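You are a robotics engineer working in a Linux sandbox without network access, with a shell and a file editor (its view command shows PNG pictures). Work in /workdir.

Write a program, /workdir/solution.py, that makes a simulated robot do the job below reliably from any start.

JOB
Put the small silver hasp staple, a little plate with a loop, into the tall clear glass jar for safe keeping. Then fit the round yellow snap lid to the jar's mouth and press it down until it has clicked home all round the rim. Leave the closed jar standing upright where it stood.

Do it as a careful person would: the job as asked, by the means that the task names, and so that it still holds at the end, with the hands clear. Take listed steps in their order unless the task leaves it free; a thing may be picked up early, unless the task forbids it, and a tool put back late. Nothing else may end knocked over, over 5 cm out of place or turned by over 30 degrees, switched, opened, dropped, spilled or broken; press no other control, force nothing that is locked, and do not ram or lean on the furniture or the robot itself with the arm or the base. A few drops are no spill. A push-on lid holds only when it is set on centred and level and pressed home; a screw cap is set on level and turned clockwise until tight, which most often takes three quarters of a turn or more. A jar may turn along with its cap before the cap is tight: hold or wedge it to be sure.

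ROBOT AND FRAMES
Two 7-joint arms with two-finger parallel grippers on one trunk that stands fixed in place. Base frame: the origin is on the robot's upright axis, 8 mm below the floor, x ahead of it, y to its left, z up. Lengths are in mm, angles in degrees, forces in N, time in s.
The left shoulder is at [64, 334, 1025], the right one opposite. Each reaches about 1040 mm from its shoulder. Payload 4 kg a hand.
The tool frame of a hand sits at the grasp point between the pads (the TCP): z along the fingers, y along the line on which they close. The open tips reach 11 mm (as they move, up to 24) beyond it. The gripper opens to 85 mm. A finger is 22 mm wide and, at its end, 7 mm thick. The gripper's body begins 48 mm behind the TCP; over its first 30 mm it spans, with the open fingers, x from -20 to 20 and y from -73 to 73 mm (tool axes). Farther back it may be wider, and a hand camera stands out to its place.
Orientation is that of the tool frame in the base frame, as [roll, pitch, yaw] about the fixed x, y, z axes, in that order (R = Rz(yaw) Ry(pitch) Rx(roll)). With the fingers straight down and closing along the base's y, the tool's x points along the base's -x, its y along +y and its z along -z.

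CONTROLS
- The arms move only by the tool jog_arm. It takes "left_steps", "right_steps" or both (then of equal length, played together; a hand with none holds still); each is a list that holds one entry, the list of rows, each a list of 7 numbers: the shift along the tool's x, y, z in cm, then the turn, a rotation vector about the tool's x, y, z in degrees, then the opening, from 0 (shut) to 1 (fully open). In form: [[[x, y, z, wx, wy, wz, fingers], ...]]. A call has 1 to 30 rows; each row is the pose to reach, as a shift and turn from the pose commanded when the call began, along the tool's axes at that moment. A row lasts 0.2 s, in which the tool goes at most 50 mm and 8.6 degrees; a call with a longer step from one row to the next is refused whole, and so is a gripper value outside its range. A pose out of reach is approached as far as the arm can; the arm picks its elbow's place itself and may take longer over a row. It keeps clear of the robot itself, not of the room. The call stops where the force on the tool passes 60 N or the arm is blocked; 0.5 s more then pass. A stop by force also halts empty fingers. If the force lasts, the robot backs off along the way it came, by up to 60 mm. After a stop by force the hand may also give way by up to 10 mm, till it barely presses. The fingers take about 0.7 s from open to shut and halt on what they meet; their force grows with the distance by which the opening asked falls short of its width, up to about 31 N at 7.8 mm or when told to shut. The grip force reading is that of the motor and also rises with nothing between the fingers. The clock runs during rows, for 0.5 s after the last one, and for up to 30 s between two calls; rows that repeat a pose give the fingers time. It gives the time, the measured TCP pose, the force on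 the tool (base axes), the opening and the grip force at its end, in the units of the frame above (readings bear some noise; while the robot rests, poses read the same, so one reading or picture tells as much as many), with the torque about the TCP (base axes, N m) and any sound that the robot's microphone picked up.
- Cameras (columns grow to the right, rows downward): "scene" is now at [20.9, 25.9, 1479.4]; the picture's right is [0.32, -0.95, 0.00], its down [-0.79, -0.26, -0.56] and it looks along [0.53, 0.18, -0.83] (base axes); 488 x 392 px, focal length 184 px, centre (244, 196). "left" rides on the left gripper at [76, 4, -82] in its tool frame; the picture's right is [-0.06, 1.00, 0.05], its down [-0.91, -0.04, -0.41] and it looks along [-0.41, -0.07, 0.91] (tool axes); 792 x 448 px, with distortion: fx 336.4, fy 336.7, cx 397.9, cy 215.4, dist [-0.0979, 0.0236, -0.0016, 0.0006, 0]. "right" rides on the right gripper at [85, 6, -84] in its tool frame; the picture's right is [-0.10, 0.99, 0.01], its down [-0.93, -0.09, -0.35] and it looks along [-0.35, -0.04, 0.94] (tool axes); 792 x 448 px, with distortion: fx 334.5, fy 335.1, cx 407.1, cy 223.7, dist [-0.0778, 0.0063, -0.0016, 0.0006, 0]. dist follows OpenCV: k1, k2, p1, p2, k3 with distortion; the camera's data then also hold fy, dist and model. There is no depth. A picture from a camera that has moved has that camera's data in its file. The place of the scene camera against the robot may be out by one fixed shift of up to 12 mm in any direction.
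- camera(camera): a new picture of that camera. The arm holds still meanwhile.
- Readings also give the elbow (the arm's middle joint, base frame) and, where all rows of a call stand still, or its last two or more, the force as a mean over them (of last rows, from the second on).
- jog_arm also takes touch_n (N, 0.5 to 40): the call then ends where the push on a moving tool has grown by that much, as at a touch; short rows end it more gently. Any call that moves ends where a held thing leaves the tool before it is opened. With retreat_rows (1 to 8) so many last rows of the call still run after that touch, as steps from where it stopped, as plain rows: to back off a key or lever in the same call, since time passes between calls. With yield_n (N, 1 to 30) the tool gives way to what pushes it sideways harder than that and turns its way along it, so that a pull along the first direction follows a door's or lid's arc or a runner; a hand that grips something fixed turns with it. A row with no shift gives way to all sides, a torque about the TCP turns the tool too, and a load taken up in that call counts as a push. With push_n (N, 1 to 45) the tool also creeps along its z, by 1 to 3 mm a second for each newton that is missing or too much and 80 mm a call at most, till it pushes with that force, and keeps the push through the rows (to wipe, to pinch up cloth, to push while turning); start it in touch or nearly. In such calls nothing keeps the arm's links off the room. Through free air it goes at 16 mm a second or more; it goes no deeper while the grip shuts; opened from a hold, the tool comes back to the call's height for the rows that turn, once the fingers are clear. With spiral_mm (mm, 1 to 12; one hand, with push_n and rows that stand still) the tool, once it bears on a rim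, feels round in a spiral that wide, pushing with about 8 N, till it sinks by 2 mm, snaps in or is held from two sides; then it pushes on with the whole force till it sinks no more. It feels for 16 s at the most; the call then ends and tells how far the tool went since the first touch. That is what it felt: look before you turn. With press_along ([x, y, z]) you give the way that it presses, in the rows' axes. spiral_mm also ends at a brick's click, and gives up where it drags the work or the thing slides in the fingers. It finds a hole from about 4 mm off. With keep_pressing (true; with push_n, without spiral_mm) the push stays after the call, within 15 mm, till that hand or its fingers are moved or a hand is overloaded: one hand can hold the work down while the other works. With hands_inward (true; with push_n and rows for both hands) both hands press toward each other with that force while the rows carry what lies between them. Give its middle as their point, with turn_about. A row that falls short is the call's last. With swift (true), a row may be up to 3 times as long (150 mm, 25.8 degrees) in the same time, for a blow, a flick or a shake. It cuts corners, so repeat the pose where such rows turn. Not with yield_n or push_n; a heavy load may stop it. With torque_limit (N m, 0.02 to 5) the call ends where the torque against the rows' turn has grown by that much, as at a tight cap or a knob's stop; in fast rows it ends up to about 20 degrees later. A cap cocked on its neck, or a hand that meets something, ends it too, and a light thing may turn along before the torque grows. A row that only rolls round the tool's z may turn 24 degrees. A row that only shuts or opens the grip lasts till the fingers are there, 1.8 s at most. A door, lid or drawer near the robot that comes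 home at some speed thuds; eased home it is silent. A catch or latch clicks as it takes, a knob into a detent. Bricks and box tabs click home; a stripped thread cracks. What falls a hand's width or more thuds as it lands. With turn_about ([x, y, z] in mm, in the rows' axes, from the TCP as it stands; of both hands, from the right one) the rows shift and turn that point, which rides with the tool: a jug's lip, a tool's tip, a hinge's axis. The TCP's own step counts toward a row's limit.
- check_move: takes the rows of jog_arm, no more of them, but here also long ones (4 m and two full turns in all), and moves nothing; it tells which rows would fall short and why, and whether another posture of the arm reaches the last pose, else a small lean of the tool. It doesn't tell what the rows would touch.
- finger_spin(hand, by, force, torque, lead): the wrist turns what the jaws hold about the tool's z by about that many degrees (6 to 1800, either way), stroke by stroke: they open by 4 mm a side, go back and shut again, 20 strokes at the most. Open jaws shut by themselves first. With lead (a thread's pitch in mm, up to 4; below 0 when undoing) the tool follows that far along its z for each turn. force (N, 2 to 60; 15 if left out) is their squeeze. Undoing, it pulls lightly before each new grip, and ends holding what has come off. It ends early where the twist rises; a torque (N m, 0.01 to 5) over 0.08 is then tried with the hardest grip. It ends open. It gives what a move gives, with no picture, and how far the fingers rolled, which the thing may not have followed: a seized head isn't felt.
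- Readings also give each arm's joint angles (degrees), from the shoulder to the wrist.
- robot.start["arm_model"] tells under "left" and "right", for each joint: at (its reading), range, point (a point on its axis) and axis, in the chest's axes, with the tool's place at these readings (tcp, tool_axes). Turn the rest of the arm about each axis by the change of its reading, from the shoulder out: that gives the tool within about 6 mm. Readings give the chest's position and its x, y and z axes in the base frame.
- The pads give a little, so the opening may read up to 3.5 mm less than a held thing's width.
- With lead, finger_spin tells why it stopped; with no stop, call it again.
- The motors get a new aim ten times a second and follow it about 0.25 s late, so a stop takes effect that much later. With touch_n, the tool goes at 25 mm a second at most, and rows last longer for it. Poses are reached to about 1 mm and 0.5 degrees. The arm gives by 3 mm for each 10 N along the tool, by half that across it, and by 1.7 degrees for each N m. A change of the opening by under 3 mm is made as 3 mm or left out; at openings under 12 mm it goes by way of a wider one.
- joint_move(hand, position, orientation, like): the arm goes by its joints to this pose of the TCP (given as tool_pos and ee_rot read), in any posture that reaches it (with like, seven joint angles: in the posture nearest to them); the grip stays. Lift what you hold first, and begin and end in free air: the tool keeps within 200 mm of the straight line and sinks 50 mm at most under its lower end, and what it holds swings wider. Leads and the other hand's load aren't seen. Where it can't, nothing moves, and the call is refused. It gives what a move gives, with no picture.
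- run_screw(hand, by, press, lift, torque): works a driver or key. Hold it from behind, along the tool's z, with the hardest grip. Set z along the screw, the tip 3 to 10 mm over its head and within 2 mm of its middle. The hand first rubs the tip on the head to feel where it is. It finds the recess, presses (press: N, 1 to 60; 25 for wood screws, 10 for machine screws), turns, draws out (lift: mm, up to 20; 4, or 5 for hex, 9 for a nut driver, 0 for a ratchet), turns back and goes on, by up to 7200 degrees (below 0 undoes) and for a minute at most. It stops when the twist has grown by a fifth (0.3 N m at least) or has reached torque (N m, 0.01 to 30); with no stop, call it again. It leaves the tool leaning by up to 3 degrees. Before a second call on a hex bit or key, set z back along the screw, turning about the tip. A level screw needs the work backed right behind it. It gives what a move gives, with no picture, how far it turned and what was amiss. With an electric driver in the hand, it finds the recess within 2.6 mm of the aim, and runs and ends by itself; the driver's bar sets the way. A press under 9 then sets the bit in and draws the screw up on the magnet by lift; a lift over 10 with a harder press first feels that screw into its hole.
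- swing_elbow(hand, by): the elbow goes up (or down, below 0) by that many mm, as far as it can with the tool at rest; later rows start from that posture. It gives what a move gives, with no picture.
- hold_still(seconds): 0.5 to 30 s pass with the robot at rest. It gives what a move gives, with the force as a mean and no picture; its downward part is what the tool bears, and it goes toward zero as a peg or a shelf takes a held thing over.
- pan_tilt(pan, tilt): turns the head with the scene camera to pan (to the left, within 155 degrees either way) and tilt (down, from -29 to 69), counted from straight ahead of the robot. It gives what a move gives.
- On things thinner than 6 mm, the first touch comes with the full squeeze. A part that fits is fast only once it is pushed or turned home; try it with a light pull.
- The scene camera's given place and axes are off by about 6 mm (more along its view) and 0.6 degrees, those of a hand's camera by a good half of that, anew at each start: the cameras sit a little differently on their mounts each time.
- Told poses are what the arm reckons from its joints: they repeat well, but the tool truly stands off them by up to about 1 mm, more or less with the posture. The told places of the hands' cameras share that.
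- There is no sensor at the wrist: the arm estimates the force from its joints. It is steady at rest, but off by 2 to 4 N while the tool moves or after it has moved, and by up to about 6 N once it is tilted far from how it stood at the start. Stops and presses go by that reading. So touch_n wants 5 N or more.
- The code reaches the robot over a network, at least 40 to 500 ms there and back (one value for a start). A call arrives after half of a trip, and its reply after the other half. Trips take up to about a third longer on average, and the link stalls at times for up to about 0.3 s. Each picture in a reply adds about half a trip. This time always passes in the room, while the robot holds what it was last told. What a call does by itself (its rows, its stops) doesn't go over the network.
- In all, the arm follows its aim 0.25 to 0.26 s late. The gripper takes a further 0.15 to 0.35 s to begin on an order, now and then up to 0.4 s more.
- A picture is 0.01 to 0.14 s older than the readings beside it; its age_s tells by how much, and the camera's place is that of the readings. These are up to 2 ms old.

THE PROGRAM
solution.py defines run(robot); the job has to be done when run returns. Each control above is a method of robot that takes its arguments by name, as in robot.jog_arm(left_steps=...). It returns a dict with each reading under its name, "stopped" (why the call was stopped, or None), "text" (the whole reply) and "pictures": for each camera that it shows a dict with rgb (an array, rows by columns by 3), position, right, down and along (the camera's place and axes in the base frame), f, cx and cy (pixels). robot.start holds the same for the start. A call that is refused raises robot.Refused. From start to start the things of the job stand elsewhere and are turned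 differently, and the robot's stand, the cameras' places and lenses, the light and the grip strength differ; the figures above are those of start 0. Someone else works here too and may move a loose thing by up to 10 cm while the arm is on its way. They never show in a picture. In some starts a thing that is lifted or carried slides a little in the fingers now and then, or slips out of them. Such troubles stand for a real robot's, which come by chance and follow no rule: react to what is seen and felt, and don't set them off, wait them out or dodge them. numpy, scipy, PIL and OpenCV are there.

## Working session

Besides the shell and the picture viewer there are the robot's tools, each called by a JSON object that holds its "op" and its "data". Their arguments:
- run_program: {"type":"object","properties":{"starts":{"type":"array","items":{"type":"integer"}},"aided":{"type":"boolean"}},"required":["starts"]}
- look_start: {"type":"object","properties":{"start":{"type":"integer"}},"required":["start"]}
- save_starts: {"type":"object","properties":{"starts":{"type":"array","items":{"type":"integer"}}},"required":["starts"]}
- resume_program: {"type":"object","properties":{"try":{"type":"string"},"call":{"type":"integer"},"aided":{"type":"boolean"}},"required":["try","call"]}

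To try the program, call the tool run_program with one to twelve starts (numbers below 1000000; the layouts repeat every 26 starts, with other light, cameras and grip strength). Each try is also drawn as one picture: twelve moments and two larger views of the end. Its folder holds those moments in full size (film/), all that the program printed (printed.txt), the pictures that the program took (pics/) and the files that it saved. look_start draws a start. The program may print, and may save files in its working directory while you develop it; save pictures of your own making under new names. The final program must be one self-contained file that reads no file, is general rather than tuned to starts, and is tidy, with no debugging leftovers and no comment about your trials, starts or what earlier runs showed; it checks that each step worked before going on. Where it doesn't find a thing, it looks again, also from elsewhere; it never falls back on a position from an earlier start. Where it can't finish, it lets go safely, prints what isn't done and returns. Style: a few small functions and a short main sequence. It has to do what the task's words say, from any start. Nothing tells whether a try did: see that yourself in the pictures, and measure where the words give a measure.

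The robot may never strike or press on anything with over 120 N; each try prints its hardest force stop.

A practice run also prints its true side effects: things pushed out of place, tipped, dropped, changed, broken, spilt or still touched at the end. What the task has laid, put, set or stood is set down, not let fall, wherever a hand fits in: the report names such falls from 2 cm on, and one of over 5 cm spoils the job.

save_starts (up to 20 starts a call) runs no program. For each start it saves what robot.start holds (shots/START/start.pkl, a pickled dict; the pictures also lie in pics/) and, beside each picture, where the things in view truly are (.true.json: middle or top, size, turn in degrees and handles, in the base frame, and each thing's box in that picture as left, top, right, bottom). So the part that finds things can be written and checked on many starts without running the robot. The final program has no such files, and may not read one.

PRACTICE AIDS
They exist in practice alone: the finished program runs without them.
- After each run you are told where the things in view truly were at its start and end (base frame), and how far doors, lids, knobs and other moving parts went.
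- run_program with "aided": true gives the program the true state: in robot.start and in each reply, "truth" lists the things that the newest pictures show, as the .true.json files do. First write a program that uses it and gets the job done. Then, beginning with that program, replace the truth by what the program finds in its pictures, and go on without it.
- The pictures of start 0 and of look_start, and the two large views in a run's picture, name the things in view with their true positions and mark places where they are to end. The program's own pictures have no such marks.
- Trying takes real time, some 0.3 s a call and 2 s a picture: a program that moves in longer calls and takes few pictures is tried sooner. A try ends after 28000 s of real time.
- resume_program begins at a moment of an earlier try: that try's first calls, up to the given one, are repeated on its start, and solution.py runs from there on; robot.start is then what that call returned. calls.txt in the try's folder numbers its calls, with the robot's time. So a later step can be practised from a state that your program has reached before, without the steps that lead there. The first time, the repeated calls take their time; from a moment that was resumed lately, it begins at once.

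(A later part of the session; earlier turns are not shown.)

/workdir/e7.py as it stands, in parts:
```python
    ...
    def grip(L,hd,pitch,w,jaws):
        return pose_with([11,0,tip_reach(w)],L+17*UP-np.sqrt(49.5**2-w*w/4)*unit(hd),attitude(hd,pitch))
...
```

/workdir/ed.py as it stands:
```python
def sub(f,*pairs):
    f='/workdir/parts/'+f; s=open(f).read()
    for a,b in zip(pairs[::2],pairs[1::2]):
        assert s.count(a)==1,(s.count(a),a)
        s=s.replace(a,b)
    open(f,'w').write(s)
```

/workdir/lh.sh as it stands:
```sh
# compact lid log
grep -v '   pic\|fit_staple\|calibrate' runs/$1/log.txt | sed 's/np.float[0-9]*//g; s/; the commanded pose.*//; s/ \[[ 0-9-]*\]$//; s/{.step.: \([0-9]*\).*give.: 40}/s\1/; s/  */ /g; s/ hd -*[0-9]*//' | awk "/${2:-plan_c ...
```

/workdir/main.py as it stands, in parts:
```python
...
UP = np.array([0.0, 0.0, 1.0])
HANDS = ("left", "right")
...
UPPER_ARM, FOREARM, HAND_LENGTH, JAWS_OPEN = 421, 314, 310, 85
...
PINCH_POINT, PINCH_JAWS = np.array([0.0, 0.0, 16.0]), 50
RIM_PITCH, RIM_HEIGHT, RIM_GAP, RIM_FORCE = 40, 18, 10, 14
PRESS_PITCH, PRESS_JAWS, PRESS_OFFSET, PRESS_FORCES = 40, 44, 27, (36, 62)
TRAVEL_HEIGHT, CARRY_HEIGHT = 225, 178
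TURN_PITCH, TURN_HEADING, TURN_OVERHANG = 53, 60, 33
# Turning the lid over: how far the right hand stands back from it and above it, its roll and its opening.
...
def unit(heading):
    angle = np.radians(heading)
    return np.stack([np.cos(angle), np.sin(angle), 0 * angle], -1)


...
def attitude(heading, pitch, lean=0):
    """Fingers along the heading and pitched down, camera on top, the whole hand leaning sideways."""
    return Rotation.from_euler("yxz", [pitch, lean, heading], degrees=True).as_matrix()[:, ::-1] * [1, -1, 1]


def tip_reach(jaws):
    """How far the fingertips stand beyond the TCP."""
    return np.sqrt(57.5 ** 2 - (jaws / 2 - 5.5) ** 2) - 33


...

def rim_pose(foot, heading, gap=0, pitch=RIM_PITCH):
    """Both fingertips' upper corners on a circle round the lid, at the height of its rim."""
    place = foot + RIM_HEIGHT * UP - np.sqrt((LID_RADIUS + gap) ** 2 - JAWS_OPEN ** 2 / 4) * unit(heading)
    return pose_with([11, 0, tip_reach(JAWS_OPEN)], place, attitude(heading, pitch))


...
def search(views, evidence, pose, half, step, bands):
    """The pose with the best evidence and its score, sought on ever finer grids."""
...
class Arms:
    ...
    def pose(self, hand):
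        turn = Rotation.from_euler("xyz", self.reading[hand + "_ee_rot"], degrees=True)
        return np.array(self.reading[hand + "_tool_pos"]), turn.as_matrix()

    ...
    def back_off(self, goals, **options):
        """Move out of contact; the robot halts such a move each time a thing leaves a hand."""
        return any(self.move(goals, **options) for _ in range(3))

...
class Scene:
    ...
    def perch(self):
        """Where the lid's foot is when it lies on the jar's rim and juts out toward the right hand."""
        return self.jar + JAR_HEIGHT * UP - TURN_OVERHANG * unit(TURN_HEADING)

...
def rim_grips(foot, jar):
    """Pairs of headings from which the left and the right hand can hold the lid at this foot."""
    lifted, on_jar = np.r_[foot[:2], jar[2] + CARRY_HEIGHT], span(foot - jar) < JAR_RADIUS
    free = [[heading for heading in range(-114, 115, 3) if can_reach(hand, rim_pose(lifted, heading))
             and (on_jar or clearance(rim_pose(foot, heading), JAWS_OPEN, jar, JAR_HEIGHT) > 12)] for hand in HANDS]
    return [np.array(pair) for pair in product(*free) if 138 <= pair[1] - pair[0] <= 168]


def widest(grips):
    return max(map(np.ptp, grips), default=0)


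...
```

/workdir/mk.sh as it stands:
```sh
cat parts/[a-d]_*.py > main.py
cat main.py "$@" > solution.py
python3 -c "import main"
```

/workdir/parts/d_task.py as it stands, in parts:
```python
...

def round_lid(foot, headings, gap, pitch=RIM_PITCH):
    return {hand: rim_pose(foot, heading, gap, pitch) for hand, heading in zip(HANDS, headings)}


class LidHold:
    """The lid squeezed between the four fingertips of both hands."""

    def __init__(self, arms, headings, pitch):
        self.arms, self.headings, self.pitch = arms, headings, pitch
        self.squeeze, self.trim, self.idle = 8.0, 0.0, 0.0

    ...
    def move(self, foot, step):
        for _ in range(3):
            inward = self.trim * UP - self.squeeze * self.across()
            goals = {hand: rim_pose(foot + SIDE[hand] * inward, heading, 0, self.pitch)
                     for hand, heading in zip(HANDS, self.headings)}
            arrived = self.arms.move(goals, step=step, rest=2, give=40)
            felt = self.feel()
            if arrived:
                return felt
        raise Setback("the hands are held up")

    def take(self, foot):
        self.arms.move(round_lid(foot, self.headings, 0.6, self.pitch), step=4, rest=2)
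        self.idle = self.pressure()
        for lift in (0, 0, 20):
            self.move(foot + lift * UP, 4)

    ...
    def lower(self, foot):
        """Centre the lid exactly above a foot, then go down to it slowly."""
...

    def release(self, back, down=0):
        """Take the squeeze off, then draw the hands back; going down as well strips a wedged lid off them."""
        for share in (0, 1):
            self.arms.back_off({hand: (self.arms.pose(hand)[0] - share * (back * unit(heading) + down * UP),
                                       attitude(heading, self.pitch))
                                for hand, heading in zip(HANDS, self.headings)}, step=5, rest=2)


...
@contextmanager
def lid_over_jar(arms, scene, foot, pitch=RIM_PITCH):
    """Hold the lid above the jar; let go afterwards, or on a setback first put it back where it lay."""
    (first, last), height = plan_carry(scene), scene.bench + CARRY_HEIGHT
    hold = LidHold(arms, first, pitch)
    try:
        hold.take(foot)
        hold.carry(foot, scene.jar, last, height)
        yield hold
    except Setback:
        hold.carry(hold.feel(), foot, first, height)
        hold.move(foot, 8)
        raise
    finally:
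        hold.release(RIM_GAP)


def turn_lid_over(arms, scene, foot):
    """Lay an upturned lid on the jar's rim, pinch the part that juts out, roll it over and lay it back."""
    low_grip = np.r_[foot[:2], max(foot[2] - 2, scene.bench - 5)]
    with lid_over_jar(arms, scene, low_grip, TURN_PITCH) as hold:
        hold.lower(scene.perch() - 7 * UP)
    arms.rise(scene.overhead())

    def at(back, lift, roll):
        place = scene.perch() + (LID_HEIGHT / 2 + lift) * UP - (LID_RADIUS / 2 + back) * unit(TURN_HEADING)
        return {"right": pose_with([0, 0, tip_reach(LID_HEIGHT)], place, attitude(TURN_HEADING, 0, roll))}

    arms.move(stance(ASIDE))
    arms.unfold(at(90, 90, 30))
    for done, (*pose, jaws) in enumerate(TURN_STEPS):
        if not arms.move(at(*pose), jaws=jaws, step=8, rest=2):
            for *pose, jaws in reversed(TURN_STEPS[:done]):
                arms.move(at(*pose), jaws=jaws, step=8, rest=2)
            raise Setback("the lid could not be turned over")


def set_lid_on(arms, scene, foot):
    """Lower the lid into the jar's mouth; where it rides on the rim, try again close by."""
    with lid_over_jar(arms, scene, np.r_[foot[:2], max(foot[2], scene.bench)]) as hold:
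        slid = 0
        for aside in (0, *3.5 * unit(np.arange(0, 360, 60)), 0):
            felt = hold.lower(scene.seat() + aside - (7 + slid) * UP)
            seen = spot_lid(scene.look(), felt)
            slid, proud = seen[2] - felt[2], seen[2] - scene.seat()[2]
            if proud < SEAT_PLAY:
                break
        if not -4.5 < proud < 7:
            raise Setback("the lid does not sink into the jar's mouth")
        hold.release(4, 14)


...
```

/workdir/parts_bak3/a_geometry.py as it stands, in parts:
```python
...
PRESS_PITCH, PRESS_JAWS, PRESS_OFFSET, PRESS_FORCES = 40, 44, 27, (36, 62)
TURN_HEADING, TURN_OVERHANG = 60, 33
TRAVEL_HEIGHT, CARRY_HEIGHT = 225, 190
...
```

```bash
cd /workdir && for s in 71 4102; do sh lh.sh 047_start$s 'take' 19; done; for s in 61 1003; do sh lh.sh 047_start$s 'take' 19 | grep 'felt\|release' | sed 's/.*True//' | cut -c1-200| tail -7; done
```

```text
163.4 take/lid_over_jar {'step': 4, 'rest': 2} True  | err [0.1 0.4 0. ] F [0.9, -0.1, -0.9] op 85.3 | err [-0.2 -0.5 0.3] F [-2.1, 1.1, -0.8] op 85.3
165.1 move/take/lid_over_jar s4 True  | err [ 3. 5.3 -0.2] F [1.8, 7.5, 0.6] op 85.7 | err [ 1.5 -5.7 0.3] F [-1.7, -5.8, 0.7] op 85.7 felt [ 688.28 -132.91 787.17] R 48.7 squeeze 12.1 pressure 7.2 idle -0.4 trim 0.2
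166.5 move/take/lid_over_jar s4 True  | err [ 4.7 8.9 -0.4] F [1.9, 11.3, 0.0] op 86.0 | err [ 2.5 -9.5 0.4] F [-2.2, -10.2, 1.7] op 86.0 felt [ 689.72 -133.01 787.14] R 48.7 squeeze 13.7 pressure 11.3 idle -0.4 trim 0.3
168.7 move/take/lid_over_jar s4 True  | err [ 5.8 10.1 -1.1] F [2.7, 13.5, -3.5] op 86.0 | err [ 3.2 -11.1 0.2] F [-1.7, -12.8, -3.2] op 86.0 felt [ 690.61 -133.21 806.67] R 48.6 squeeze 13.7 pressure 13.7 idle -0.4 trim 0.5
171.9 move/carry/lid_over_jar s15 True  | err [ 5.8 9.8 -1.4] F [2.1, 15.3, -1.3] op 86.0 | err [ 2.9 -11.5 -0.4] F [-2.4, -13.0, -1.2] op 86.0 felt [ 690.57 -133.51 964.22] R 48.7 squeeze 13.7 pressure 14.7 idle -0.4 trim 0.5
175.5 move/carry/lid_over_jar s15 True  | err [ 5.1 11.5 -1.1] F [4.4, 14.0, -1.5] op 86.0 | err [ 2.8 -9.7 -0.2] F [-3.7, -12.5, 0.4] op 86.0 felt [745.27 53.82 964.52] R 48.6 squeeze 13.7 pressure 14.0 idle -0.4 trim 0.4
179.1 move/carry/lid_over_jar s15 True  | err [ 3.9 13.1 -1.4] F [7.8, 12.7, -2.2] op 86.0 | err [ 2.2 -8.1 -0.5] F [-6.2, -12.8, 0.2] op 86.0 felt [799.49 240.91 964.17] R 48.6 squeeze 13.7 pressure 13.9 idle -0.4 trim 0.4
180.5 move/lower/set_lid_on s5 True  | err [ 4. 13.1 -0.8] F [8.3, 13.7, -1.6] op 86.0 | err [ 2.2 -7.9 -0.3] F [-8.3, -13.0, 0.5] op 86.0 felt [799.5 241.06 957.07] R 48.6 squeeze 13.7 pressure 14.6 idle -0.4 trim 0.3
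181.7 move/lower/set_lid_on s5 True  | err [ 3.6 13.4 -0.5] F [7.9, 11.7, -1.4] op 86.0 | err [ 2.1 -7.6 -0.5] F [-7.6, -11.1, -1.0] op 86.0 felt [796.61 238.34 957.47] R 48.6 squeeze 13.7 pressure 12.6 idle -0.4 trim 0.0
185.1 move/lower/set_lid_on s2 True ['heard: snap'] | err [ 4.2 13.2 5.5] F [7.7, 12.1, 4.2] op 86.0 | err [ 2.7 -7.7 5.6] F [-6.1, -12.7, 5.7] op 86.0 felt [797.18 238.26 941.61] R 48.5 squeeze 13.7 pressure 13.5 idle -0.4 trim 0.1
 TRUTH lid [798.0, 238.0, 954.0] 0 -87.0
 search lid_evidence match_lid/spot_lid/set_lid_on [797.49 238.26 940.67] 0.76
187.1 back_off/release {'step': 5, 'rest': 2} True  | err [0.9 0.8 0. ] F [2.7, 0.4, -0.3] op 86.0 | err [ 0. -0.2 0.2] F [-2.6, -2.2, 0.7] op 85.7
188.7 back_off/release {'step': 5, 'rest': 2} True  | err [ 0.3 -0.6 -0.1] F [0.3, -1.5, -0.6] op 85.3 | err [0.1 0.1 0.6] F [-1.0, 1.1, 0.9] op 85.3
189.9 back_off/release {'step': 5, 'rest': 2} True  | err [0.1 0.5 0.3] F [0.3, -1.5, -0.6] op 85.3 | err [0. 0. 0.] F [-1.0, 1.2, 0.9] op 85.3
191.5 back_off/release {'step': 5, 'rest': 2} True  | err [ 0.2 -0.1 0. ] F [3.7, -0.1, -1.5] op 85.3 | err [-0.1 -0.2 0.3] F [-0.2, 0.3, 0.8] op 85.3
 TRUTH hasp staple [805.0, 237.0, 803.0] 0 81.0
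 TRUTH glass storage jar [798.0, 238.0, 869.0] 0 -178.0

326.4 take/lid_over_jar {'step': 4, 'rest': 2} True  | err [ 0.5 -0.3 0.2] F [-0.9, 1.3, 1.0] op 85.2 | err [-0.4 -0.3 -0.4] F [1.1, -2.5, -1.7] op 85.2
327.9 move/take/lid_over_jar s4 True  | err [2.3 4.6 0.3] F [-1.7, 11.0, 1.5] op 85.5 | err [ 0.9 -6.9 -0.3] F [1.3, -9.8, -1.2] op 86.1 felt [ 630.05 -312.6 772.79] R 48.9 squeeze 11.3 pressure 8.5 idle 1.9 trim -0.2
329.1 move/take/lid_over_jar s4 True  | err [2.9 7.1 0.6] F [-2.9, 15.3, 1.7] op 86.1 | err [ 1.6 -10.5 0.2] F [2.2, -12.9, -1.6] op 86.1 felt [ 630.72 -312.82 773.27] R 48.9 squeeze 12.4 pressure 12.2 idle 1.9 trim -0.2
331.2 move/take/lid_over_jar s4 True  | err [ 3.6 7.7 -1.3] F [-2.1, 15.1, -2.4] op 86.1 | err [ 2.3 -11.5 -0.1] F [4.2, -14.4, -2.2] op 86.1 felt [ 631.43 -313.04 792.14] R 48.8 squeeze 12.4 pressure 12.8 idle 1.9 trim 0.3
334.4 move/carry/lid_over_jar s15 True  | err [ 3.6 7.8 -1.6] F [-2.6, 14.2, -3.3] op 86.1 | err [ 2.4 -11.1 0.2] F [2.4, -14.2, -0.9] op 86.1 felt [ 631.51 -312.8 950.14] R 48.7 squeeze 13.4 pressure 12.3 idle 1.9 trim 0.8
336.8 move/carry/lid_over_jar s15 True  | err [ 3.6 9.3 -0.8] F [-3.8, 14.4, -2.0] op 86.1 | err [ 2.4 -11.9 0.7] F [0.2, -16.3, 2.2] op 86.5 felt [ 691.9 -232.71 950.86] R 48.9 squeeze 13.4 pressure 13.4 idle 1.9 trim 0.8
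339.1 move/carry/lid_over_jar s15 True  | err [ 4.1 9.2 -0.7] F [-3.1, 12.4, -1.0] op 86.5 | err [ 2.6 -11.8 0.1] F [1.6, -13.5, 0.1] op 86.5 felt [ 752.75 -152.4 950.68] R 49.0 squeeze 15.2 pressure 11.0 idle 1.9 trim 0.5
340.5 move/lower/set_lid_on s5 True  | err [ 4.9 10.8 -0. ] F [-2.2, 15.6, 1.8] op 86.5 | err [ 3.9 -13.7 0.2] F [2.6, -15.0, 0.9] op 86.5 felt [ 753.79 -152.62 943.57] R 48.9 squeeze 15.2 pressure 13.4 idle 1.9 trim 0.3
341.6 move/lower/set_lid_on s5 True  | err [ 4.4 11.2 -0.3] F [-1.6, 15.5, 0.0] op 86.5 | err [ 3.2 -13.2 -0.3] F [4.0, -16.3, 0.3] op 86.5 felt [ 748.83 -150.8 942.72] R 48.9 squeeze 15.2 pressure 14.0 idle 1.9 trim 0.1
342.8 move/lower/set_lid_on s5 True  | err [ 4.4 11.1 -0.2] F [-1.9, 15.4, 0.1] op 86.5 | err [ 3.5 -13.4 -0.4] F [3.6, -16.0, 0.2] op 86.5 felt [ 749.46 -151.38 943.18] R 49.0 squeeze 15.2 pressure 13.8 idle 1.9 trim -0.1
346.2 move/lower/set_lid_on s2 True ['heard: snap'] | err [ 4.8 10.8 6.1] F [-0.5, 14.1, 7.1] op 86.5 | err [ 3.7 -13.5 5.9] F [1.9, -14.9, 9.0] op 86.5 felt [ 749.73 -151.53 927.54] R 48.9 squeeze 15.2 pressure 12.6 idle 1.9 trim -0.1
 TRUTH lid [749.0, -152.0, 939.0] 0 -95.0
 search lid_evidence match_lid/spot_lid/set_lid_on [ 750.05 -152.78 927.85] 0.75
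348.2 back_off/release {'step': 5, 'rest': 2} True  | err [0.3 0.3 0.1] F [-1.6, 2.7, 0.3] op 86.5 | err [ 0.2 -0.5 0.1] F [3.0, -2.5, 0.7] op 85.2
349.7 back_off/release {'step': 5, 'rest': 2} False  | err [ 0.1 -3.4 13.6] F [0.8, -1.9, 13.4] op 86.1 | err [-0.1 0.3 0. ] F [1.3, -2.0, 0.6] op 85.2
352.1 back_off/release {'step': 5, 'rest': 2} False  | err [ -0.5 3.4 -15.8] F [0.1, 1.2, 0.7] op 85.2 | err [ 0.2 0.3 -0.1] F [-0.4, -1.7, -0.4] op 85.2
354.6 back_off/release {'step': 5, 'rest': 2} True  | err [ 0.1 -0.4 2. ] F [-0.1, 0.9, -1.2] op 85.2 | err [0.2 0.3 0. ] F [-0.2, -1.7, -0.3] op 85.2
355.8 back_off/release {'step': 5, 'rest': 2} True  | err [0. 0.1 1.8] F [-0.3, 0.8, -1.8] op 85.2 | err [0. 0. 0.] F [-0.2, -1.7, -0.3] op 85.2
  | err [ 3.5 14.3 -0.3] F [3.2, 17.2, 1.1] op 86.5 | err [ 3.7 -10.9 -2.1] F [-2.4, -13.3, -0.8] op 86.5 felt [780.72 158.12 953.09] R 48.8 squeeze 14.9 pressure 15.6 idle -0.3 trim -0.7
  | err [ 3. 12.3 0.7] F [1.5, 15.2, 1.1] op 86.5 | err [ 3.3 -10.8 -2.3] F [-2.3, -12.2, -2.8] op 86.5 felt [776.7 155.59 954.31] R 48.8 squeeze 14.9 pressure 14.0 idle -0.3 trim -1.3
  | err [ 3.4 12.3 0.9] F [1.7, 14.6, 1.7] op 86.5 | err [ 3.5 -10.9 -2.7] F [-2.8, -12.0, -2.7] op 86.5 felt [777.52 156.56 953.81] R 48.8 squeeze 14.9 pressure 13.7 idle -0.3 trim -1.7
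  | err [ 3.5 12.7 6.8] F [2.8, 15.6, 7.9] op 86.5 | err [ 4. -10.4 3.9] F [-4.0, -11.4, 3.6] op 86.5 felt [777.79 156.95 938.15] R 48.8 squeeze 14.9 pressure 13.9 idle -0.3 trim -1.6
  | err [0.1 1. 0.6] F [1.1, 2.9, 1.3] op 85.1 | err [-0.2 -0.3 0.3] F [-2.3, 0.7, -0.5] op 86.5
  | err [-0.3 -0.6 -0.6] F [-0.8, 2.1, 1.3] op 84.7 | err [0. 0.8 0.3] F [-1.2, 1.6, -0.2] op 85.1
  | err [0.1 0.2 0.2] F [-0.8, 2.2, 1.3] op 84.7 | err [ 0. -0.1 0.1] F [-1.2, 1.6, -0.2] op 85.1
  | err [ 3.7 13.2 0.9] F [0.2, 16.8, 1.8] op 86.4 | err [ 4.4 -12.9 -2.6] F [5.4, -17.7, -1.6] op 86.4 felt [774.07 96.59 954.87] R 48.4 squeeze 17.1 pressure 15.0 idle 2.3 trim -1.5
  | err [ 3.8 13.3 0.9] F [-0.4, 16.7, 1.8] op 86.4 | err [ 4.5 -13. -3.1] F [5.7, -18.2, -1.4] op 86.4 felt [774.49 96.25 954.62] R 48.4 squeeze 17.1 pressure 15.2 idle 2.3 trim -1.9
 ['heard: snap'] | err [ 3.6 13.3 7.2] F [-1.9, 17.4, 8.6] op 86.4 | err [ 4.8 -12.8 3.5] F [1.5, -17.6, 3.5] op 86.4 felt [774.49 96.29 939.23] R 48.4 squeeze 17.1 pressure 15.2 idle 2.3 trim -1.8
  | err [0.1 0.4 0.2] F [0.3, 2.2, 0.2] op 86.4 | err [ 0. -0.5 0. ] F [1.6, -3.1, -0.2] op 85.5
  | err [-0.3 -0.5 0.6] F [-1.6, 2.2, 1.3] op 85.3 | err [ 0.2 -0. -0.3] F [4.3, -0.1, -2.2] op 84.7
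  | err [ 0.2 0.3 -0.1] F [-1.5, 2.2, 1.3] op 85.3 | err [0. 0.1 0.3] F [4.4, -0.4, -1.9] op 84.7
  | err [ 0.1 0.1 -0.3] F [-0.5, 1.5, 0.6] op 85.3 | err [ 0. -0.3 0.1] F [2.7, 0.9, -3.1] op 84.7
```

```bash
cd /workdir && cat runs/0[34]*/log.txt | grep -A2 'unfold' | grep -o 'op 8[0-9.]*' | sort | uniq -c; echo; cat runs/047*/log.txt | grep -A2 'move/carry' | grep -o 'op 8[0-9.]*' | sort | uniq -c
```

```text
     18 op 84.7
     33 op 84.8
      6 op 84.9
    141 op 85.1
    182 op 85.2
     99 op 85.3

      7 op 86.0
      3 op 86.1
      6 op 86.4
      8 op 86.5
```

```bash
cd /workdir && cat > /tmp/edit2.py <<'E'
import sys; sys.path.insert(0,'/workdir')
from ed import sub
sub('a_geometry.py',
"RIM_PITCH, RIM_HEIGHT, RIM_GAP, RIM_FORCE = 40, 18, 10, 14",
"""RIM_HEIGHT, RIM_GAP, RIM_FORCE = 19, 10, 14
# Pitch and opening of the hands round the lid: as stiff forks, and with play for laying it loosely on the jar's rim.
FIRM_GRIP, LOOSE_GRIP = (40, JAWS_OPEN), (53, 80)""",
"TURN_PITCH, TURN_HEADING, TURN_OVERHANG = 53, 60, 33","TURN_HEADING, TURN_OVERHANG = 60, 33",
'''def rim_pose(foot, heading, gap=0, pitch=RIM_PITCH):
    """Both fingertips' upper corners on a circle round the lid, at the height of its rim."""
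''','''def rim_pose(foot, heading, gap=0, grip=FIRM_GRIP):
    """Both fingertips' upper corners on a circle round the lid, at the height of its rim."""
    pitch, jaws = grip
''',
"JAWS_OPEN ** 2 / 4","jaws ** 2 / 4",
"tip_reach(JAWS_OPEN)","tip_reach(jaws)")
sub('d_task.py',
'''def round_lid(foot, headings, gap, pitch=RIM_PITCH):
    return {hand: rim_pose(foot, heading, gap, pitch)''','''def round_lid(foot, headings, gap, grip=FIRM_GRIP):
    return {hand: rim_pose(foot, heading, gap, grip)''',
'''    def __init__(self, arms, headings, pitch):
        self.arms, self.headings, self.pitch = arms, headings, pitch''','''    def __init__(self, arms, headings, grip):
        self.arms, self.headings, self.grip = arms, headings, grip''',
"heading, 0, self.pitch)","heading, 0, self.grip)",
"round_lid(foot, self.headings, 0.6, self.pitch), step=4","round_lid(foot, self.headings, 0.6, self.grip), jaws=self.grip[1], step=4",
'''    def release(self, back, down=0):
        """Take the squeeze off, then draw the hands back; going down as well strips a wedged lid off them."""
        for share in (0, 1):
            self.arms.back_off({hand: (self.arms.pose(hand)[0] - share * (back * unit(heading) + down * UP),
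                                       attitude(heading, self.pitch))
                                for hand, heading in zip(HANDS, self.headings)}, step=5, rest=2)
''','''    def ease(self, back=0, down=0):
        """Take the squeeze off: aim each hand, fully open, this far back and down from where it is."""
        goals = {hand: (self.arms.pose(hand)[0] - back * unit(heading) - down * UP, attitude(heading, self.grip[0]))
                 for hand, heading in zip(HANDS, self.headings)}
        self.arms.back_off(goals, jaws=JAWS_OPEN, step=5, rest=2, give=40)

    def strip_off(self):
        """Slide the fingers down the rim of the lid that was set down, until it no longer wedges them apart."""
        self.ease()
        for down in (14, 24, 34):
            self.ease(4, down)
            if max(map(self.arms.opening, HANDS)) < JAWS_OPEN + 0.5:
                break
''',
"def lid_over_jar(arms, scene, foot, pitch=RIM_PITCH):","def lid_over_jar(arms, scene, foot, grip=FIRM_GRIP):",
"LidHold(arms, first, pitch)","LidHold(arms, first, grip)",
'''        hold.move(foot, 8)
        raise
    finally:
        hold.release(RIM_GAP)
''','''        hold.move(foot, 8)
        hold.strip_off()
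        raise
    finally:
        hold.ease()
        hold.ease(RIM_GAP)
''',
"low_grip, TURN_PITCH)","low_grip, LOOSE_GRIP)",
"max(foot[2] - 2, scene.bench - 5)","max(foot[2] - 3, scene.bench - 6)",
"hold.lower(scene.perch() - 7 * UP)","hold.lower(scene.perch() - 8 * UP)",
"        hold.release(4, 14)\n","        hold.strip_off()\n")
E
python3 /tmp/edit2.py && sh mk.sh parts/z_dev.py && awk 'length>120' main.py; grep -n "PITCH" main.py
```

```text
35:PRESS_PITCH, PRESS_JAWS, PRESS_OFFSET, PRESS_FORCES = 40, 44, 27, (36, 62)
822:        return {hand: pose_with(tips, spots[hand] + height * UP, attitude(heading, PRESS_PITCH))
```

{"op": "run_program", "data": {"starts": [4102,62,74,42,44,31], "aided": true}}

```text
start 4102: the program ran to its end; ended at 296 s after 119 calls; force stops 0; side effects: none; picture: runs/048_start4102/film.png
truly, at the start (base frame, mm): hasp staple middle [650.0, 44.0, 783.0], turned 41.0 degrees; glass storage jar middle [749.0, -152.0, 854.0], turned -99.0 degrees; lid middle [628.0, -311.0, 785.0], turned -94.0 degrees; punched disc middle [787.0, 177.0, 773.0], turned -79.0 degrees
truly, at the end (base frame, mm): hasp staple middle [771.0, -165.0, 788.0], turned 57.0 degrees; glass storage jar middle [749.0, -151.0, 854.0], turned -99.0 degrees; lid middle [749.0, -151.0, 939.0], turned -95.0 degrees; steel backing bar middle [858.0, 448.0, 785.0], turned -94.0 degrees; small tin middle [671.0, 678.0, 802.0], turned -94.0 degrees; sheet offcut middle [786.0, -696.0, 778.0], turned -102.0 degrees; rivet middle [948.0, -469.0, 774.0], turned -88.0 degrees; spare bolt guide middle [926.0, -584.0, 777.0], turned 161.0 degrees; front bolt guide middle [951.0, -617.0, 820.0], slid to 41.4 (shut 29.0, open 85.0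); spare bolt guide middle [954.0, -541.0, 777.0], turned 1.0 degrees; rivet snap middle [885.0, -682.0, 787.0], turned 144.0 degrees; spare bolt guide middle [975.0, -605.0, 809.0], turned -16.0 degrees; ball-pein hammer middle [915.0, -516.0, 785.0], turned 35.0 degrees; sliding bolt middle [981.0, -662.0, 826.0], turned 164.0 degrees; rivet middle [994.0, -506.0, 774.0], turned 53.0 degrees; rivet middle [998.0, -544.0, 774.0], turned -7.0 degrees
truly, parts that move: front bolt guide slides from 29 (shut) to 85 (open) mm: 41.4 at the start, 29 to 84 on the way, 41.4 at the end; hinge leaf turns from 0 (shut) to -180 (open) degrees: 0 at the start, 0 to 0 on the way, 0 at the end; rear bolt guide slides from -85 (shut) to -21 (open) mm: -72.1 at the start, -72.1 to -72.1 on the way, -72.1 at the end; hinge leaf turns from 0 (shut) to -180 (open) degrees: 0 at the start, 0 to 0 on the way, 0 at the end; hinge leaf turns from 0 (shut) to -180 (open) degrees: -19.6 at the start, -19.6 to -19.6 on the way, -19.6 at the end; hinge leaf turns from 0 (shut) to -180 (open) degrees: 0 at the start, 0 to 0 on the way, 0 at the end
stow_staple: the fingers came up without the staple
Done: the staple is in the jar and the lid has snapped home.

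start 62: the program ran to its end; ended at 242 s after 89 calls; force stops 0; side effects: none; picture: runs/048_start62/film.png
truly, at the start (base frame, mm): hasp staple middle [720.0, 273.0, 789.0], turned 49.0 degrees; glass storage jar middle [725.0, 112.0, 860.0], turned -136.0 degrees
truly, at the end (base frame, mm): hasp staple middle [719.0, 114.0, 794.0], turned 82.0 degrees; glass storage jar middle [724.0, 112.0, 860.0], turned -136.0 degrees; steel backing bar middle [808.0, 590.0, 792.0], turned -88.0 degrees; sheet offcut middle [857.0, -556.0, 783.0], turned -96.0 degrees; lid middle [724.0, 112.0, 945.0], turned -88.0 degrees; punched disc middle [812.0, 237.0, 779.0], turned -25.0 degrees; rivet snap middle [954.0, -531.0, 793.0], turned 150.0 degrees; spare bolt guide middle [1013.0, -520.0, 839.0], turned -68.0 degrees; front bolt guide middle [1012.0, -459.0, 826.0], slid to 41.4 (shut 29.0, open 85.0); spare bolt guide middle [984.0, -429.0, 783.0], turned -13.0 degrees; front bolt guide middle [1015.0, -540.0, 833.0], slid to 46.4 (shut 29.0, open 85.0); small tin middle [599.0, 799.0, 808.0], turned -88.0 degrees; spare bolt guide middle [959.0, -589.0, 783.0], turned -58.0 degrees; front bolt guide middle [1016.0, -469.0, 811.0], slid to 29.0 (shut 29.0, open 85.0); spare bolt guide middle [1035.0, -446.0, 815.0], turned -10.0 degrees; spare bolt guide middle [1007.0, -383.0, 783.0], turned 7.0 degrees
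truly, parts that move: hinge leaf turns from 0 (shut) to -180 (open) degrees: -86.8 at the start, -86.8 to -86.8 on the way, -86.8 at the end; hinge leaf turns from 0 (shut) to -180 (open) degrees: 0 at the start, 0 to 0 on the way, 0 at the end; hinge leaf turns from 0 (shut) to -180 (open) degrees: -14.2 at the start, -14.2 to -14.2 on the way, -14.2 at the end; hinge leaf turns from 0 (shut) to -180 (open) degrees: 0 at the start, 0 to 0 on the way, 0 at the end; hinge leaf turns from 0 (shut) to -180 (open) degrees: 0 at the start, 0 to 0 on the way, 0 at the end; hinge leaf turns from 0 (shut) to -180 (open) degrees: 0 at the start, 0 to 0 on the way, 0 at the end; hinge leaf turns from 0 (shut) to -180 (open) degrees: 0 at the start, 0 to 0 on the way, 0 at the end; hinge leaf turns from 0 (shut) to -180 (open) degrees: -19.3 at the start, -19.3 to -19.3 on the way, -19.3 at the end
Done: the staple is in the jar and the lid has snapped home.

start 74: the program ran to its end; ended at 312 s after 120 calls; force stops 0; side effects: none; picture: runs/048_start74/film.png
truly, at the start (base frame, mm): hasp staple middle [695.0, 269.0, 792.0], turned -79.0 degrees; glass storage jar middle [845.0, 18.0, 863.0], turned -140.0 degrees
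truly, at the end (base frame, mm): hasp staple middle [864.0, 10.0, 797.0], turned 68.0 degrees; glass storage jar middle [845.0, 18.0, 863.0], turned -140.0 degrees; small tin middle [699.0, 682.0, 811.0], turned -92.0 degrees; steel backing bar middle [895.0, 461.0, 795.0], turned -92.0 degrees; sheet offcut middle [874.0, -686.0, 787.0], turned -100.0 degrees; rivet middle [1025.0, -452.0, 783.0], turned -85.0 degrees
truly, parts that move: left drawer slides from 0 (shut) to 330 (open) mm: 0 at the start, 0 to 0 on the way, 0 at the end
stow_staple: stopped in row 5 (left hand): the held thing left the tool; the commanded pose is now the measured one
Done: the staple is in the jar and the lid has snapped home.

start 42: the program ran to its end; ended at 253 s after 90 calls; force stops 0; side effects: none; picture: runs/048_start42/film.png
truly, at the start (base frame, mm): hasp staple middle [744.0, 329.0, 791.0], turned -129.0 degrees; glass storage jar middle [778.0, 100.0, 863.0], turned -119.0 degrees
truly, at the end (base frame, mm): hasp staple middle [793.0, 95.0, 796.0], turned -108.0 degrees; glass storage jar middle [777.0, 99.0, 863.0], turned -119.0 degrees; steel backing bar middle [814.0, 591.0, 794.0], turned -84.0 degrees; hinge leaf middle [820.0, -625.0, 787.0], turned to 0.0 degrees (shut 0.0, open -180.0); black hinge middle [849.0, -598.0, 787.0], turned -141.0 degrees; hinge leaf middle [836.0, -614.0, 787.0], turned to 0.0 degrees (shut 0.0, open -180.0); black hinge middle [822.0, -626.0, 785.0], turned -135.0 degrees; hinge leaf middle [851.0, -600.0, 785.0], turned to 0.0 degrees (shut 0.0, open -180.0); black hinge middle [838.0, -615.0, 785.0], turned -133.0 degrees; hinge leaf middle [849.0, -624.0, 790.0], turned to 0.0 degrees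 (shut 0.0, open -180.0); black hinge middle [850.0, -622.0, 789.0], turned -39.0 degrees; sheet offcut middle [940.0, -550.0, 786.0], turned -92.0 degrees; lid middle [777.0, 99.0, 948.0], turned -96.0 degrees; hinge leaf middle [954.0, -562.0, 784.0], turned to 0.0 degrees (shut 0.0, open -180.0); small tin middle [591.0, 785.0, 811.0], turned -84.0 degrees; hinge leaf middle [957.0, -582.0, 793.0], turned to 0.0 degrees (shut 0.0, open -180.0)
truly, parts that move: hinge leaf turns from 0 (shut) to -180 (open) degrees: 0 at the start, 0 to 0 on the way, 0 at the end; hinge leaf turns from 0 (shut) to -180 (open) degrees: 0 at the start, 0 to 0 on the way, 0 at the end; hinge leaf turns from 0 (shut) to -180 (open) degrees: 0 at the start, 0 to 0 on the way, 0 at the end; hinge leaf turns from 0 (shut) to -180 (open) degrees: -86.9 at the start, -86.9 to -86.9 on the way, -86.9 at the end; hinge leaf turns from 0 (shut) to -180 (open) degrees: -58.3 at the start, -58.3 to -58.3 on the way, -58.3 at the end; hinge leaf turns from 0 (shut) to -180 (open) degrees: 0 at the start, 0 to 0 on the way, 0 at the end; hinge leaf turns from 0 (shut) to -180 (open) degrees: 0 at the start, 0 to 0 on the way, 0 at the end; hinge leaf turns from 0 (shut) to -180 (open) degrees: 0 at the start, 0 to 0 on the way, 0 at the end
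Done: the staple is in the jar and the lid has snapped home.

start 44: the program ran to its end; ended at 213 s after 91 calls; force stops 0; side effects: none; picture: runs/048_start44/film.png
truly, at the start (base frame, mm): hasp staple middle [751.0, 5.0, 796.0], turned -73.0 degrees; glass storage jar middle [752.0, -78.0, 868.0], turned -136.0 degrees
truly, at the end (base frame, mm): hasp staple middle [766.0, -84.0, 801.0], turned 60.0 degrees; glass storage jar middle [752.0, -78.0, 868.0], turned -136.0 degrees; small tin middle [711.0, 706.0, 816.0], turned -93.0 degrees; steel backing bar middle [901.0, 479.0, 800.0], turned -93.0 degrees; sheet offcut middle [845.0, -667.0, 791.0], turned -101.0 degrees; lid middle [752.0, -78.0, 953.0], turned -53.0 degrees; spare bolt guide middle [982.0, -552.0, 790.0], turned -18.0 degrees; rivet snap middle [943.0, -651.0, 800.0], turned 145.0 degrees; front bolt guide middle [1007.0, -585.0, 834.0], slid to 41.4 (shut 29.0, open 85.0); spare bolt guide middle [1010.0, -509.0, 791.0], turned 2.0 degrees; spare bolt guide middle [1002.0, -645.0, 847.0], turned -73.0 degrees; front bolt guide middle [1010.0, -594.0, 819.0], slid to 29.0 (shut 29.0, open 85.0)
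truly, parts that move: hinge leaf turns from 0 (shut) to -180 (open) degrees: 0 at the start, 0 to 0 on the way, 0 at the end; hinge leaf turns from 0 (shut) to -180 (open) degrees: 0 at the start, 0 to 0 on the way, 0 at the end; hinge leaf turns from 0 (shut) to -180 (open) degrees: -86.7 at the start, -86.7 to -86.7 on the way, -86.7 at the end; hinge leaf turns from 0 (shut) to -180 (open) degrees: 0 at the start, 0 to 0 on the way, 0 at the end; hinge leaf turns from 0 (shut) to -180 (open) degrees: 0 at the start, 0 to 0 on the way, 0 at the end; hinge leaf turns from 0 (shut) to -180 (open) degrees: 0 at the start, 0 to 0 on the way, 0 at the end; hinge leaf turns from 0 (shut) to -180 (open) degrees: -20.3 at the start, -20.3 to -20.3 on the way, -20.3 at the end; front bolt guide slides from 29 (shut) to 85 (open) mm: 41.4 at the start, 29 to 41.4 on the way, 29 at the end
Done: the staple is in the jar and the lid has snapped home.

start 31: the program ran to its end; ended at 216 s after 91 calls; force stops 0; side effects: none; picture: runs/048_start31/film.png
truly, at the start (base frame, mm): hasp staple middle [683.0, 384.0, 788.0], turned 149.0 degrees; glass storage jar middle [765.0, 258.0, 859.0], turned -23.0 degrees
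truly, at the end (base frame, mm): hasp staple middle [773.0, 257.0, 793.0], turned 84.0 degrees; glass storage jar middle [765.0, 258.0, 859.0], turned -23.0 degrees; lid middle [765.0, 258.0, 944.0], turned -89.0 degrees; old punched disc middle [839.0, 346.0, 777.0], turned -50.0 degrees; old punched disc middle [820.0, 315.0, 777.0], turned -112.0 degrees; punched disc middle [853.0, 347.0, 777.0], turned -50.0 degrees; old punched disc middle [828.0, 307.0, 777.0], turned -82.0 degrees; black hinge middle [824.0, -633.0, 784.0], turned -152.0 degrees; punched disc middle [851.0, 310.0, 777.0], turned 170.0 degrees; steel backing bar middle [912.0, 554.0, 791.0], turned -90.0 degrees; old punched disc middle [873.0, 317.0, 777.0], turned -4.0 degrees; old punched disc middle [848.0, 289.0, 777.0], turned -28.0 degrees; old punched disc middle [896.0, 351.0, 777.0], turned -14.0 degrees; punched disc middle [884.0, 325.0, 777.0], turned -52.0 degrees; old punched disc middle [866.0, 278.0, 777.0], turned -24.0 degrees; punched disc middle [887.0, 295.0, 777.0], turned -62.0 degrees
truly, parts that move: hinge leaf turns from 0 (shut) to -180 (open) degrees: 0 at the start, 0 to 0 on the way, 0 at the end; hinge leaf turns from 0 (shut) to -180 (open) degrees: 0 at the start, 0 to 0 on the way, 0 at the end; hinge leaf turns from 0 (shut) to -180 (open) degrees: -14.5 at the start, -14.5 to -14.5 on the way, -14.5 at the end; hinge leaf turns from 0 (shut) to -180 (open) degrees: -86.8 at the start, -86.8 to -86.8 on the way, -86.8 at the end; hinge leaf turns from 0 (shut) to -180 (open) degrees: 0 at the start, 0 to 0 on the way, 0 at the end; hinge leaf turns from 0 (shut) to -180 (open) degrees: -58.9 at the start, -58.9 to -58.9 on the way, -58.9 at the end; hinge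 leaf turns from 0 (shut) to -180 (open) degrees: 0 at the start, 0 to 0 on the way, 0 at the end; hinge leaf turns from 0 (shut) to -180 (open) degrees: -18.9 at the start, -18.9 to -18.9 on the way, -18.9 at the end
Done: the staple is in the jar and the lid has snapped home.
```

```bash
cd /workdir && for s in 4102 62 74 42 44 31; do echo "== $s"; sh lh.sh 048_start$s 'take' 60 | grep 'strip\|s2 \|TRUTH lid\|TRUTH glass\|snap' | sed 's/back_off.//; s/ felt.*//' | cut -c1-170; done
```

```text
== 4102
263.4 move/lower/set_lid_on s2 True ['heard: snap'] | err [ 4.7 10.7 6.2] F [-0.8, 13.6, 7.5] op 86.5 | err [ 3.4 -12.9 6.8] F [0.6, -16.3, 9.9] op 86.5
 TRUTH glass storage jar [749.0, -151.0, 854.0] 0 -99.0
 TRUTH lid [749.0, -152.0, 939.0] 0 -95.0
 TRUTH lid [749.0, -151.0, 939.0] 0 -95.0
== 62
206.6 move/lower/set_lid_on s2 True ['heard: snap'] | err [ 3.2 10.6 5. ] F [0.9, 15.9, 7.2] op 86.3 | err [ 6.5 -11.6 4.3] F [1.8, -13.3, 5.8] op 86.3
 TRUTH glass storage jar [724.0, 112.0, 860.0] 0 -136.0
 TRUTH lid [724.0, 112.0, 945.0] 0 -88.0
== 74
279.2 move/lower/set_lid_on s2 True ['heard: snap'] | err [ 5.8 15.5 4.8] F [3.5, 15.8, 6.3] op 86.4 | err [ 5.6 -14.4 8.8] F [-1.5, -16.1, 8.1] op 86.4
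 TRUTH glass storage jar [846.0, 18.0, 863.0] 0 -140.0
 TRUTH lid [846.0, 18.0, 949.0] 0 -91.0
 TRUTH glass storage jar [845.0, 18.0, 863.0] 0 -140.0
 TRUTH lid [845.0, 18.0, 949.0] 0 -91.0
== 42
213.6 move/lower/set_lid_on s2 True  | err [ 4.8 14.6 6.5] F [6.0, 14.2, 6.1] op 86.4 | err [ 4.1 -12. 4.1] F [-1.1, -14.4, 2.7] op 86.4
 TRUTH lid [778.0, 100.0, 949.0] 0 -96.0
 TRUTH glass storage jar [777.0, 99.0, 863.0] 0 -119.0
 TRUTH lid [777.0, 99.0, 949.0] 0 -96.0
238.5 press_lid/close_jar {'step': 3, 'rest': 2, 'give': 80} True ['heard: snap'] | err [-0.7 -0.2 16.2] F [5.9, -0.5, 18.1] op 44.4 | err [ 0.2 1.3 15.6] F [1.4, -0.2, 1
 TRUTH lid [777.0, 99.0, 948.0] 0 -96.0
== 44
185.6 move/lower/set_lid_on s2 True ['heard: snap'] | err [2.8 8.4 4.9] F [-1.6, 13.8, 6.3] op 86.6 | err [ 5.7 -13.2 4.7] F [0.9, -15.8, 5.2] op 86.6
 TRUTH glass storage jar [752.0, -77.0, 868.0] 0 -136.0
 TRUTH lid [752.0, -77.0, 953.0] 0 -53.0
 TRUTH glass storage jar [752.0, -78.0, 868.0] 0 -136.0
 TRUTH lid [752.0, -78.0, 953.0] 0 -53.0
== 31
185.7 move/lower/set_lid_on s2 True  | err [ 3.9 13.1 6.3] F [7.1, 14.4, 7.2] op 86.5 | err [ 2.9 -8.7 4.4] F [-9.4, -15.3, 5.2] op 86.5
 TRUTH lid [765.0, 258.0, 945.0] 0 -91.0
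 TRUTH lid [765.0, 258.0, 945.0] 0 -90.0
202.8 press_lid/close_jar {'step': 3, 'rest': 2, 'give': 80} True ['heard: snap'] | err [-0.9 0.4 10.9] F [-0.2, 1.3, 12.3] op 44.5 | err [ 0.5 -0.6 10.7] F [-4.9, -4.6, 
 TRUTH lid [765.0, 258.0, 944.0] 0 -89.0
```

View /workdir/runs/048_start74/film.png

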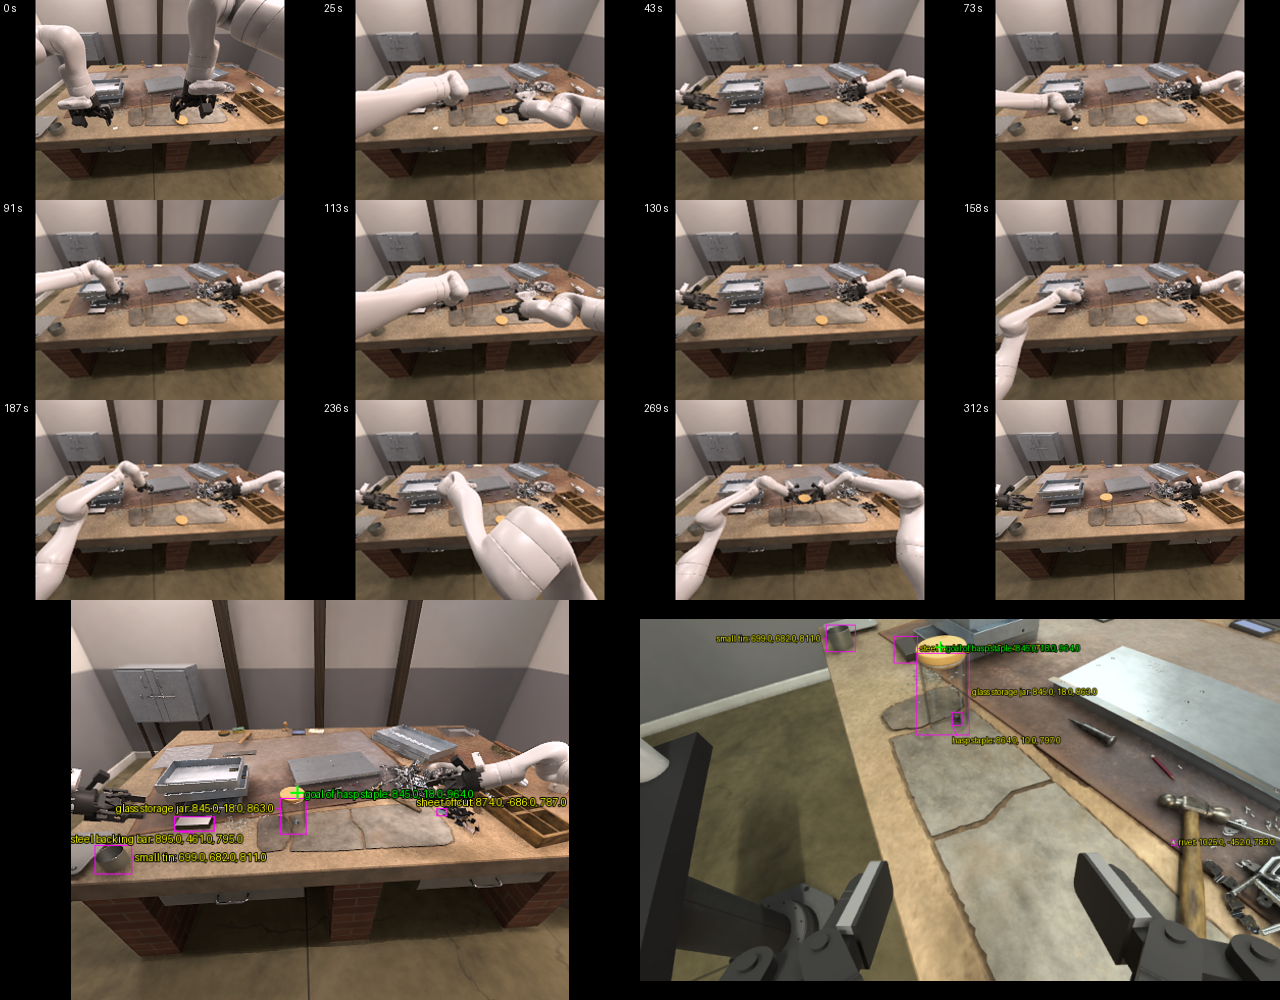

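```bash
cd /workdir && for s in 4102 62 74 42 44 31; do echo "== $s"; sh lh.sh 048_start$s 'take' 60 | grep 'ease' | sed 's/back_off.//; s/ felt.*//' | cut -c1-150 | head -n -2; done
```

```text
== 4102
265.2 ease {'jaws': 85, 'step': 5, 'rest': 2, 'give': 40} True  | err [0.3 0. 0. ] F [-1.0, 0.5, 0.8] op 86.5 | err [ 0.5 -0.5 0.1] F [-0.5, -2.8, 0.3
266.7 ease {'jaws': 85, 'step': 5, 'rest': 2, 'give': 40} True  | err [-0.3 -2.5 13.5] F [0.3, -2.3, 13.1] op 86.1 | err [-0.5 -0.2 0.3] F [1.4, 1.9, 
268.9 ease {'jaws': 85, 'step': 5, 'rest': 2, 'give': 40} True  | err [-0.1 -0.2 0.5] F [-0.4, -0.2, -0.6] op 84.8 | err [-0.3 0.3 -0.1] F [-0.1, 0.3,
== 62
209.4 ease {'jaws': 85, 'step': 5, 'rest': 2, 'give': 40} True  | err [0.4 0.3 0.1] F [1.8, 3.6, 0.8] op 86.3 | err [ 0.3 -0.9 0. ] F [-1.4, -0.2, 1.0
211.3 ease {'jaws': 85, 'step': 5, 'rest': 2, 'give': 40} True  | err [-0.2 0. 0.2] F [-0.6, 1.6, 1.1] op 85.1 | err [ 0.2 0.1 -0.2] F [-2.2, 2.5, 1.7
== 74
281.7 ease {'jaws': 85, 'step': 5, 'rest': 2, 'give': 40} True  | err [0.5 1.3 0.5] F [2.2, 2.5, 0.7] op 85.2 | err [ 0.4 -1.1 0.1] F [0.2, -4.0, 0.6]
283.4 ease {'jaws': 85, 'step': 5, 'rest': 2, 'give': 40} True  | err [-0.6 -0.2 0.4] F [0.7, -0.1, -0.6] op 85.2 | err [-0.2 0.5 0.4] F [1.2, -1.4, 1
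== 42
216.9 ease {'jaws': 85, 'step': 5, 'rest': 2, 'give': 40} True  | err [0.1 0.9 0.2] F [2.9, -0.1, -0.4] op 86.1 | err [-0.1 -0.5 0.4] F [1.6, 0.3, -1.
218.9 ease {'jaws': 85, 'step': 5, 'rest': 2, 'give': 40} True  | err [-0.5 -0.3 0.1] F [2.4, -1.6, 0.4] op 84.7 | err [ 0.3 0.5 -0.1] F [2.3, 1.5, -1
== 44
187.6 ease {'jaws': 85, 'step': 5, 'rest': 2, 'give': 40} True  | err [0.4 0.6 0.2] F [0.8, 2.8, 0.6] op 85.4 | err [ 0.8 -0.2 -0.1] F [-1.9, -3.2, -0
189.2 ease {'jaws': 85, 'step': 5, 'rest': 2, 'give': 40} True  | err [-0.3 -0.1 -0.1] F [0.0, 1.0, 0.7] op 85.0 | err [0.1 0. 0.1] F [0.4, -1.0, 0.3]
== 31
187.7 ease {'jaws': 85, 'step': 5, 'rest': 2, 'give': 40} True  | err [0.1 1. 0.6] F [2.4, 2.7, -1.5] op 85.1 | err [ 0. -0.8 0.2] F [-5.0, -2.3, 0.5]
189.3 ease {'jaws': 85, 'step': 5, 'rest': 2, 'give': 40} True  | err [ 0. -0.6 -0.1] F [-0.5, 0.3, -3.2] op 85.1 | err [-0.2 0.3 0.2] F [-1.7, -0.1, 
```

```bash
cd /workdir && cp -r parts parts_bak6 && cat > t48.py <<'E'
import re,glob,main
from main import *
L={}
for f in sorted(glob.glob('runs/*/log.txt')):
    s=int(re.search(r'start(\d+)',f).group(1)); t=open(f).read()
    j=re.search(r'search jar_evidence survey \[([^\]]*)\]',t); l=re.search(r'search lid_evidence \S*survey \[([^\]]*)\]',t)
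    if j and l and 'pick_staple' in t: L.setdefault(s%26,[]).append((s,np.array(j.group(1).split(),float),np.array(l.group(1).split(),float)))
for k in sorted(L):
    s,j,l=L[k][-1]
    print(k,s,j.round(),l.round(),widest(rim_grips(l,j)),widest(rim_grips(j,j)))
E
python3 t48.py
```

```text
0 52 [608. 160. 787.] [ 713. -155.  787.] 168 168
1 53 [737. -33. 775.] [ 719. -253.  775.] 156 168
2 2 [796. 110. 783.] [ 745. -120.  783.] 165 159
3 55 [703. -84. 784.] [ 683. -286.  784.] 159 168
4 4 [744. -38. 778.] [ 659. -272.  778.] 168 168
5 31 [765. 259. 776.] [ 745. -170.  776.] 168 156
6 6 [680. 171. 783.] [ 662. -127.  783.] 168 168
7 59 [715.  57. 768.] [ 800. -156.  768.] 0 168
8 60 [698.   3. 776.] [ 616. -139.  776.] 168 168
9 61 [777. 156. 781.] [ 757. -160.  781.] 168 162
10 62 [724. 113. 774.] [ 669. -139.  774.] 168 168
11 37 [590. -30. 772.] [ 651. -198.  772.] 0 168
12 64 [759.  13. 786.] [ 743. -124.  786.] 0 168
13 65 [ 763. -178.  781.] [ 772. -332.  781.] 0 168
14 40 [746. -50. 779.] [ 631. -250.  779.] 168 168
15 1003 [774.  96. 785.] [ 708. -268.  785.] 168 168
16 42 [778. 100. 778.] [ 724. -146.  778.] 168 168
17 43 [698. 202. 771.] [ 740. -210.  771.] 168 168
18 44 [751. -78. 782.] [ 685. -290.  782.] 168 168
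19 71 [797. 238. 785.] [ 687. -133.  785.] 168 144
20 4102 [ 750. -152.  773.] [ 630. -309.  773.] 168 168
21 47 [768. -27. 777.] [ 678. -238.  777.] 168 168
22 74 [846.  18. 783.] [ 713. -258.  783.] 168 144
23 49 [603.  30. 776.] [ 667. -230.  776.] 156 168
24 50 [778.  12. 778.] [ 696. -195.  778.] 168 168
25 77 [ 688. -102.  778.] [ 697. -238.  778.] 0 168
```

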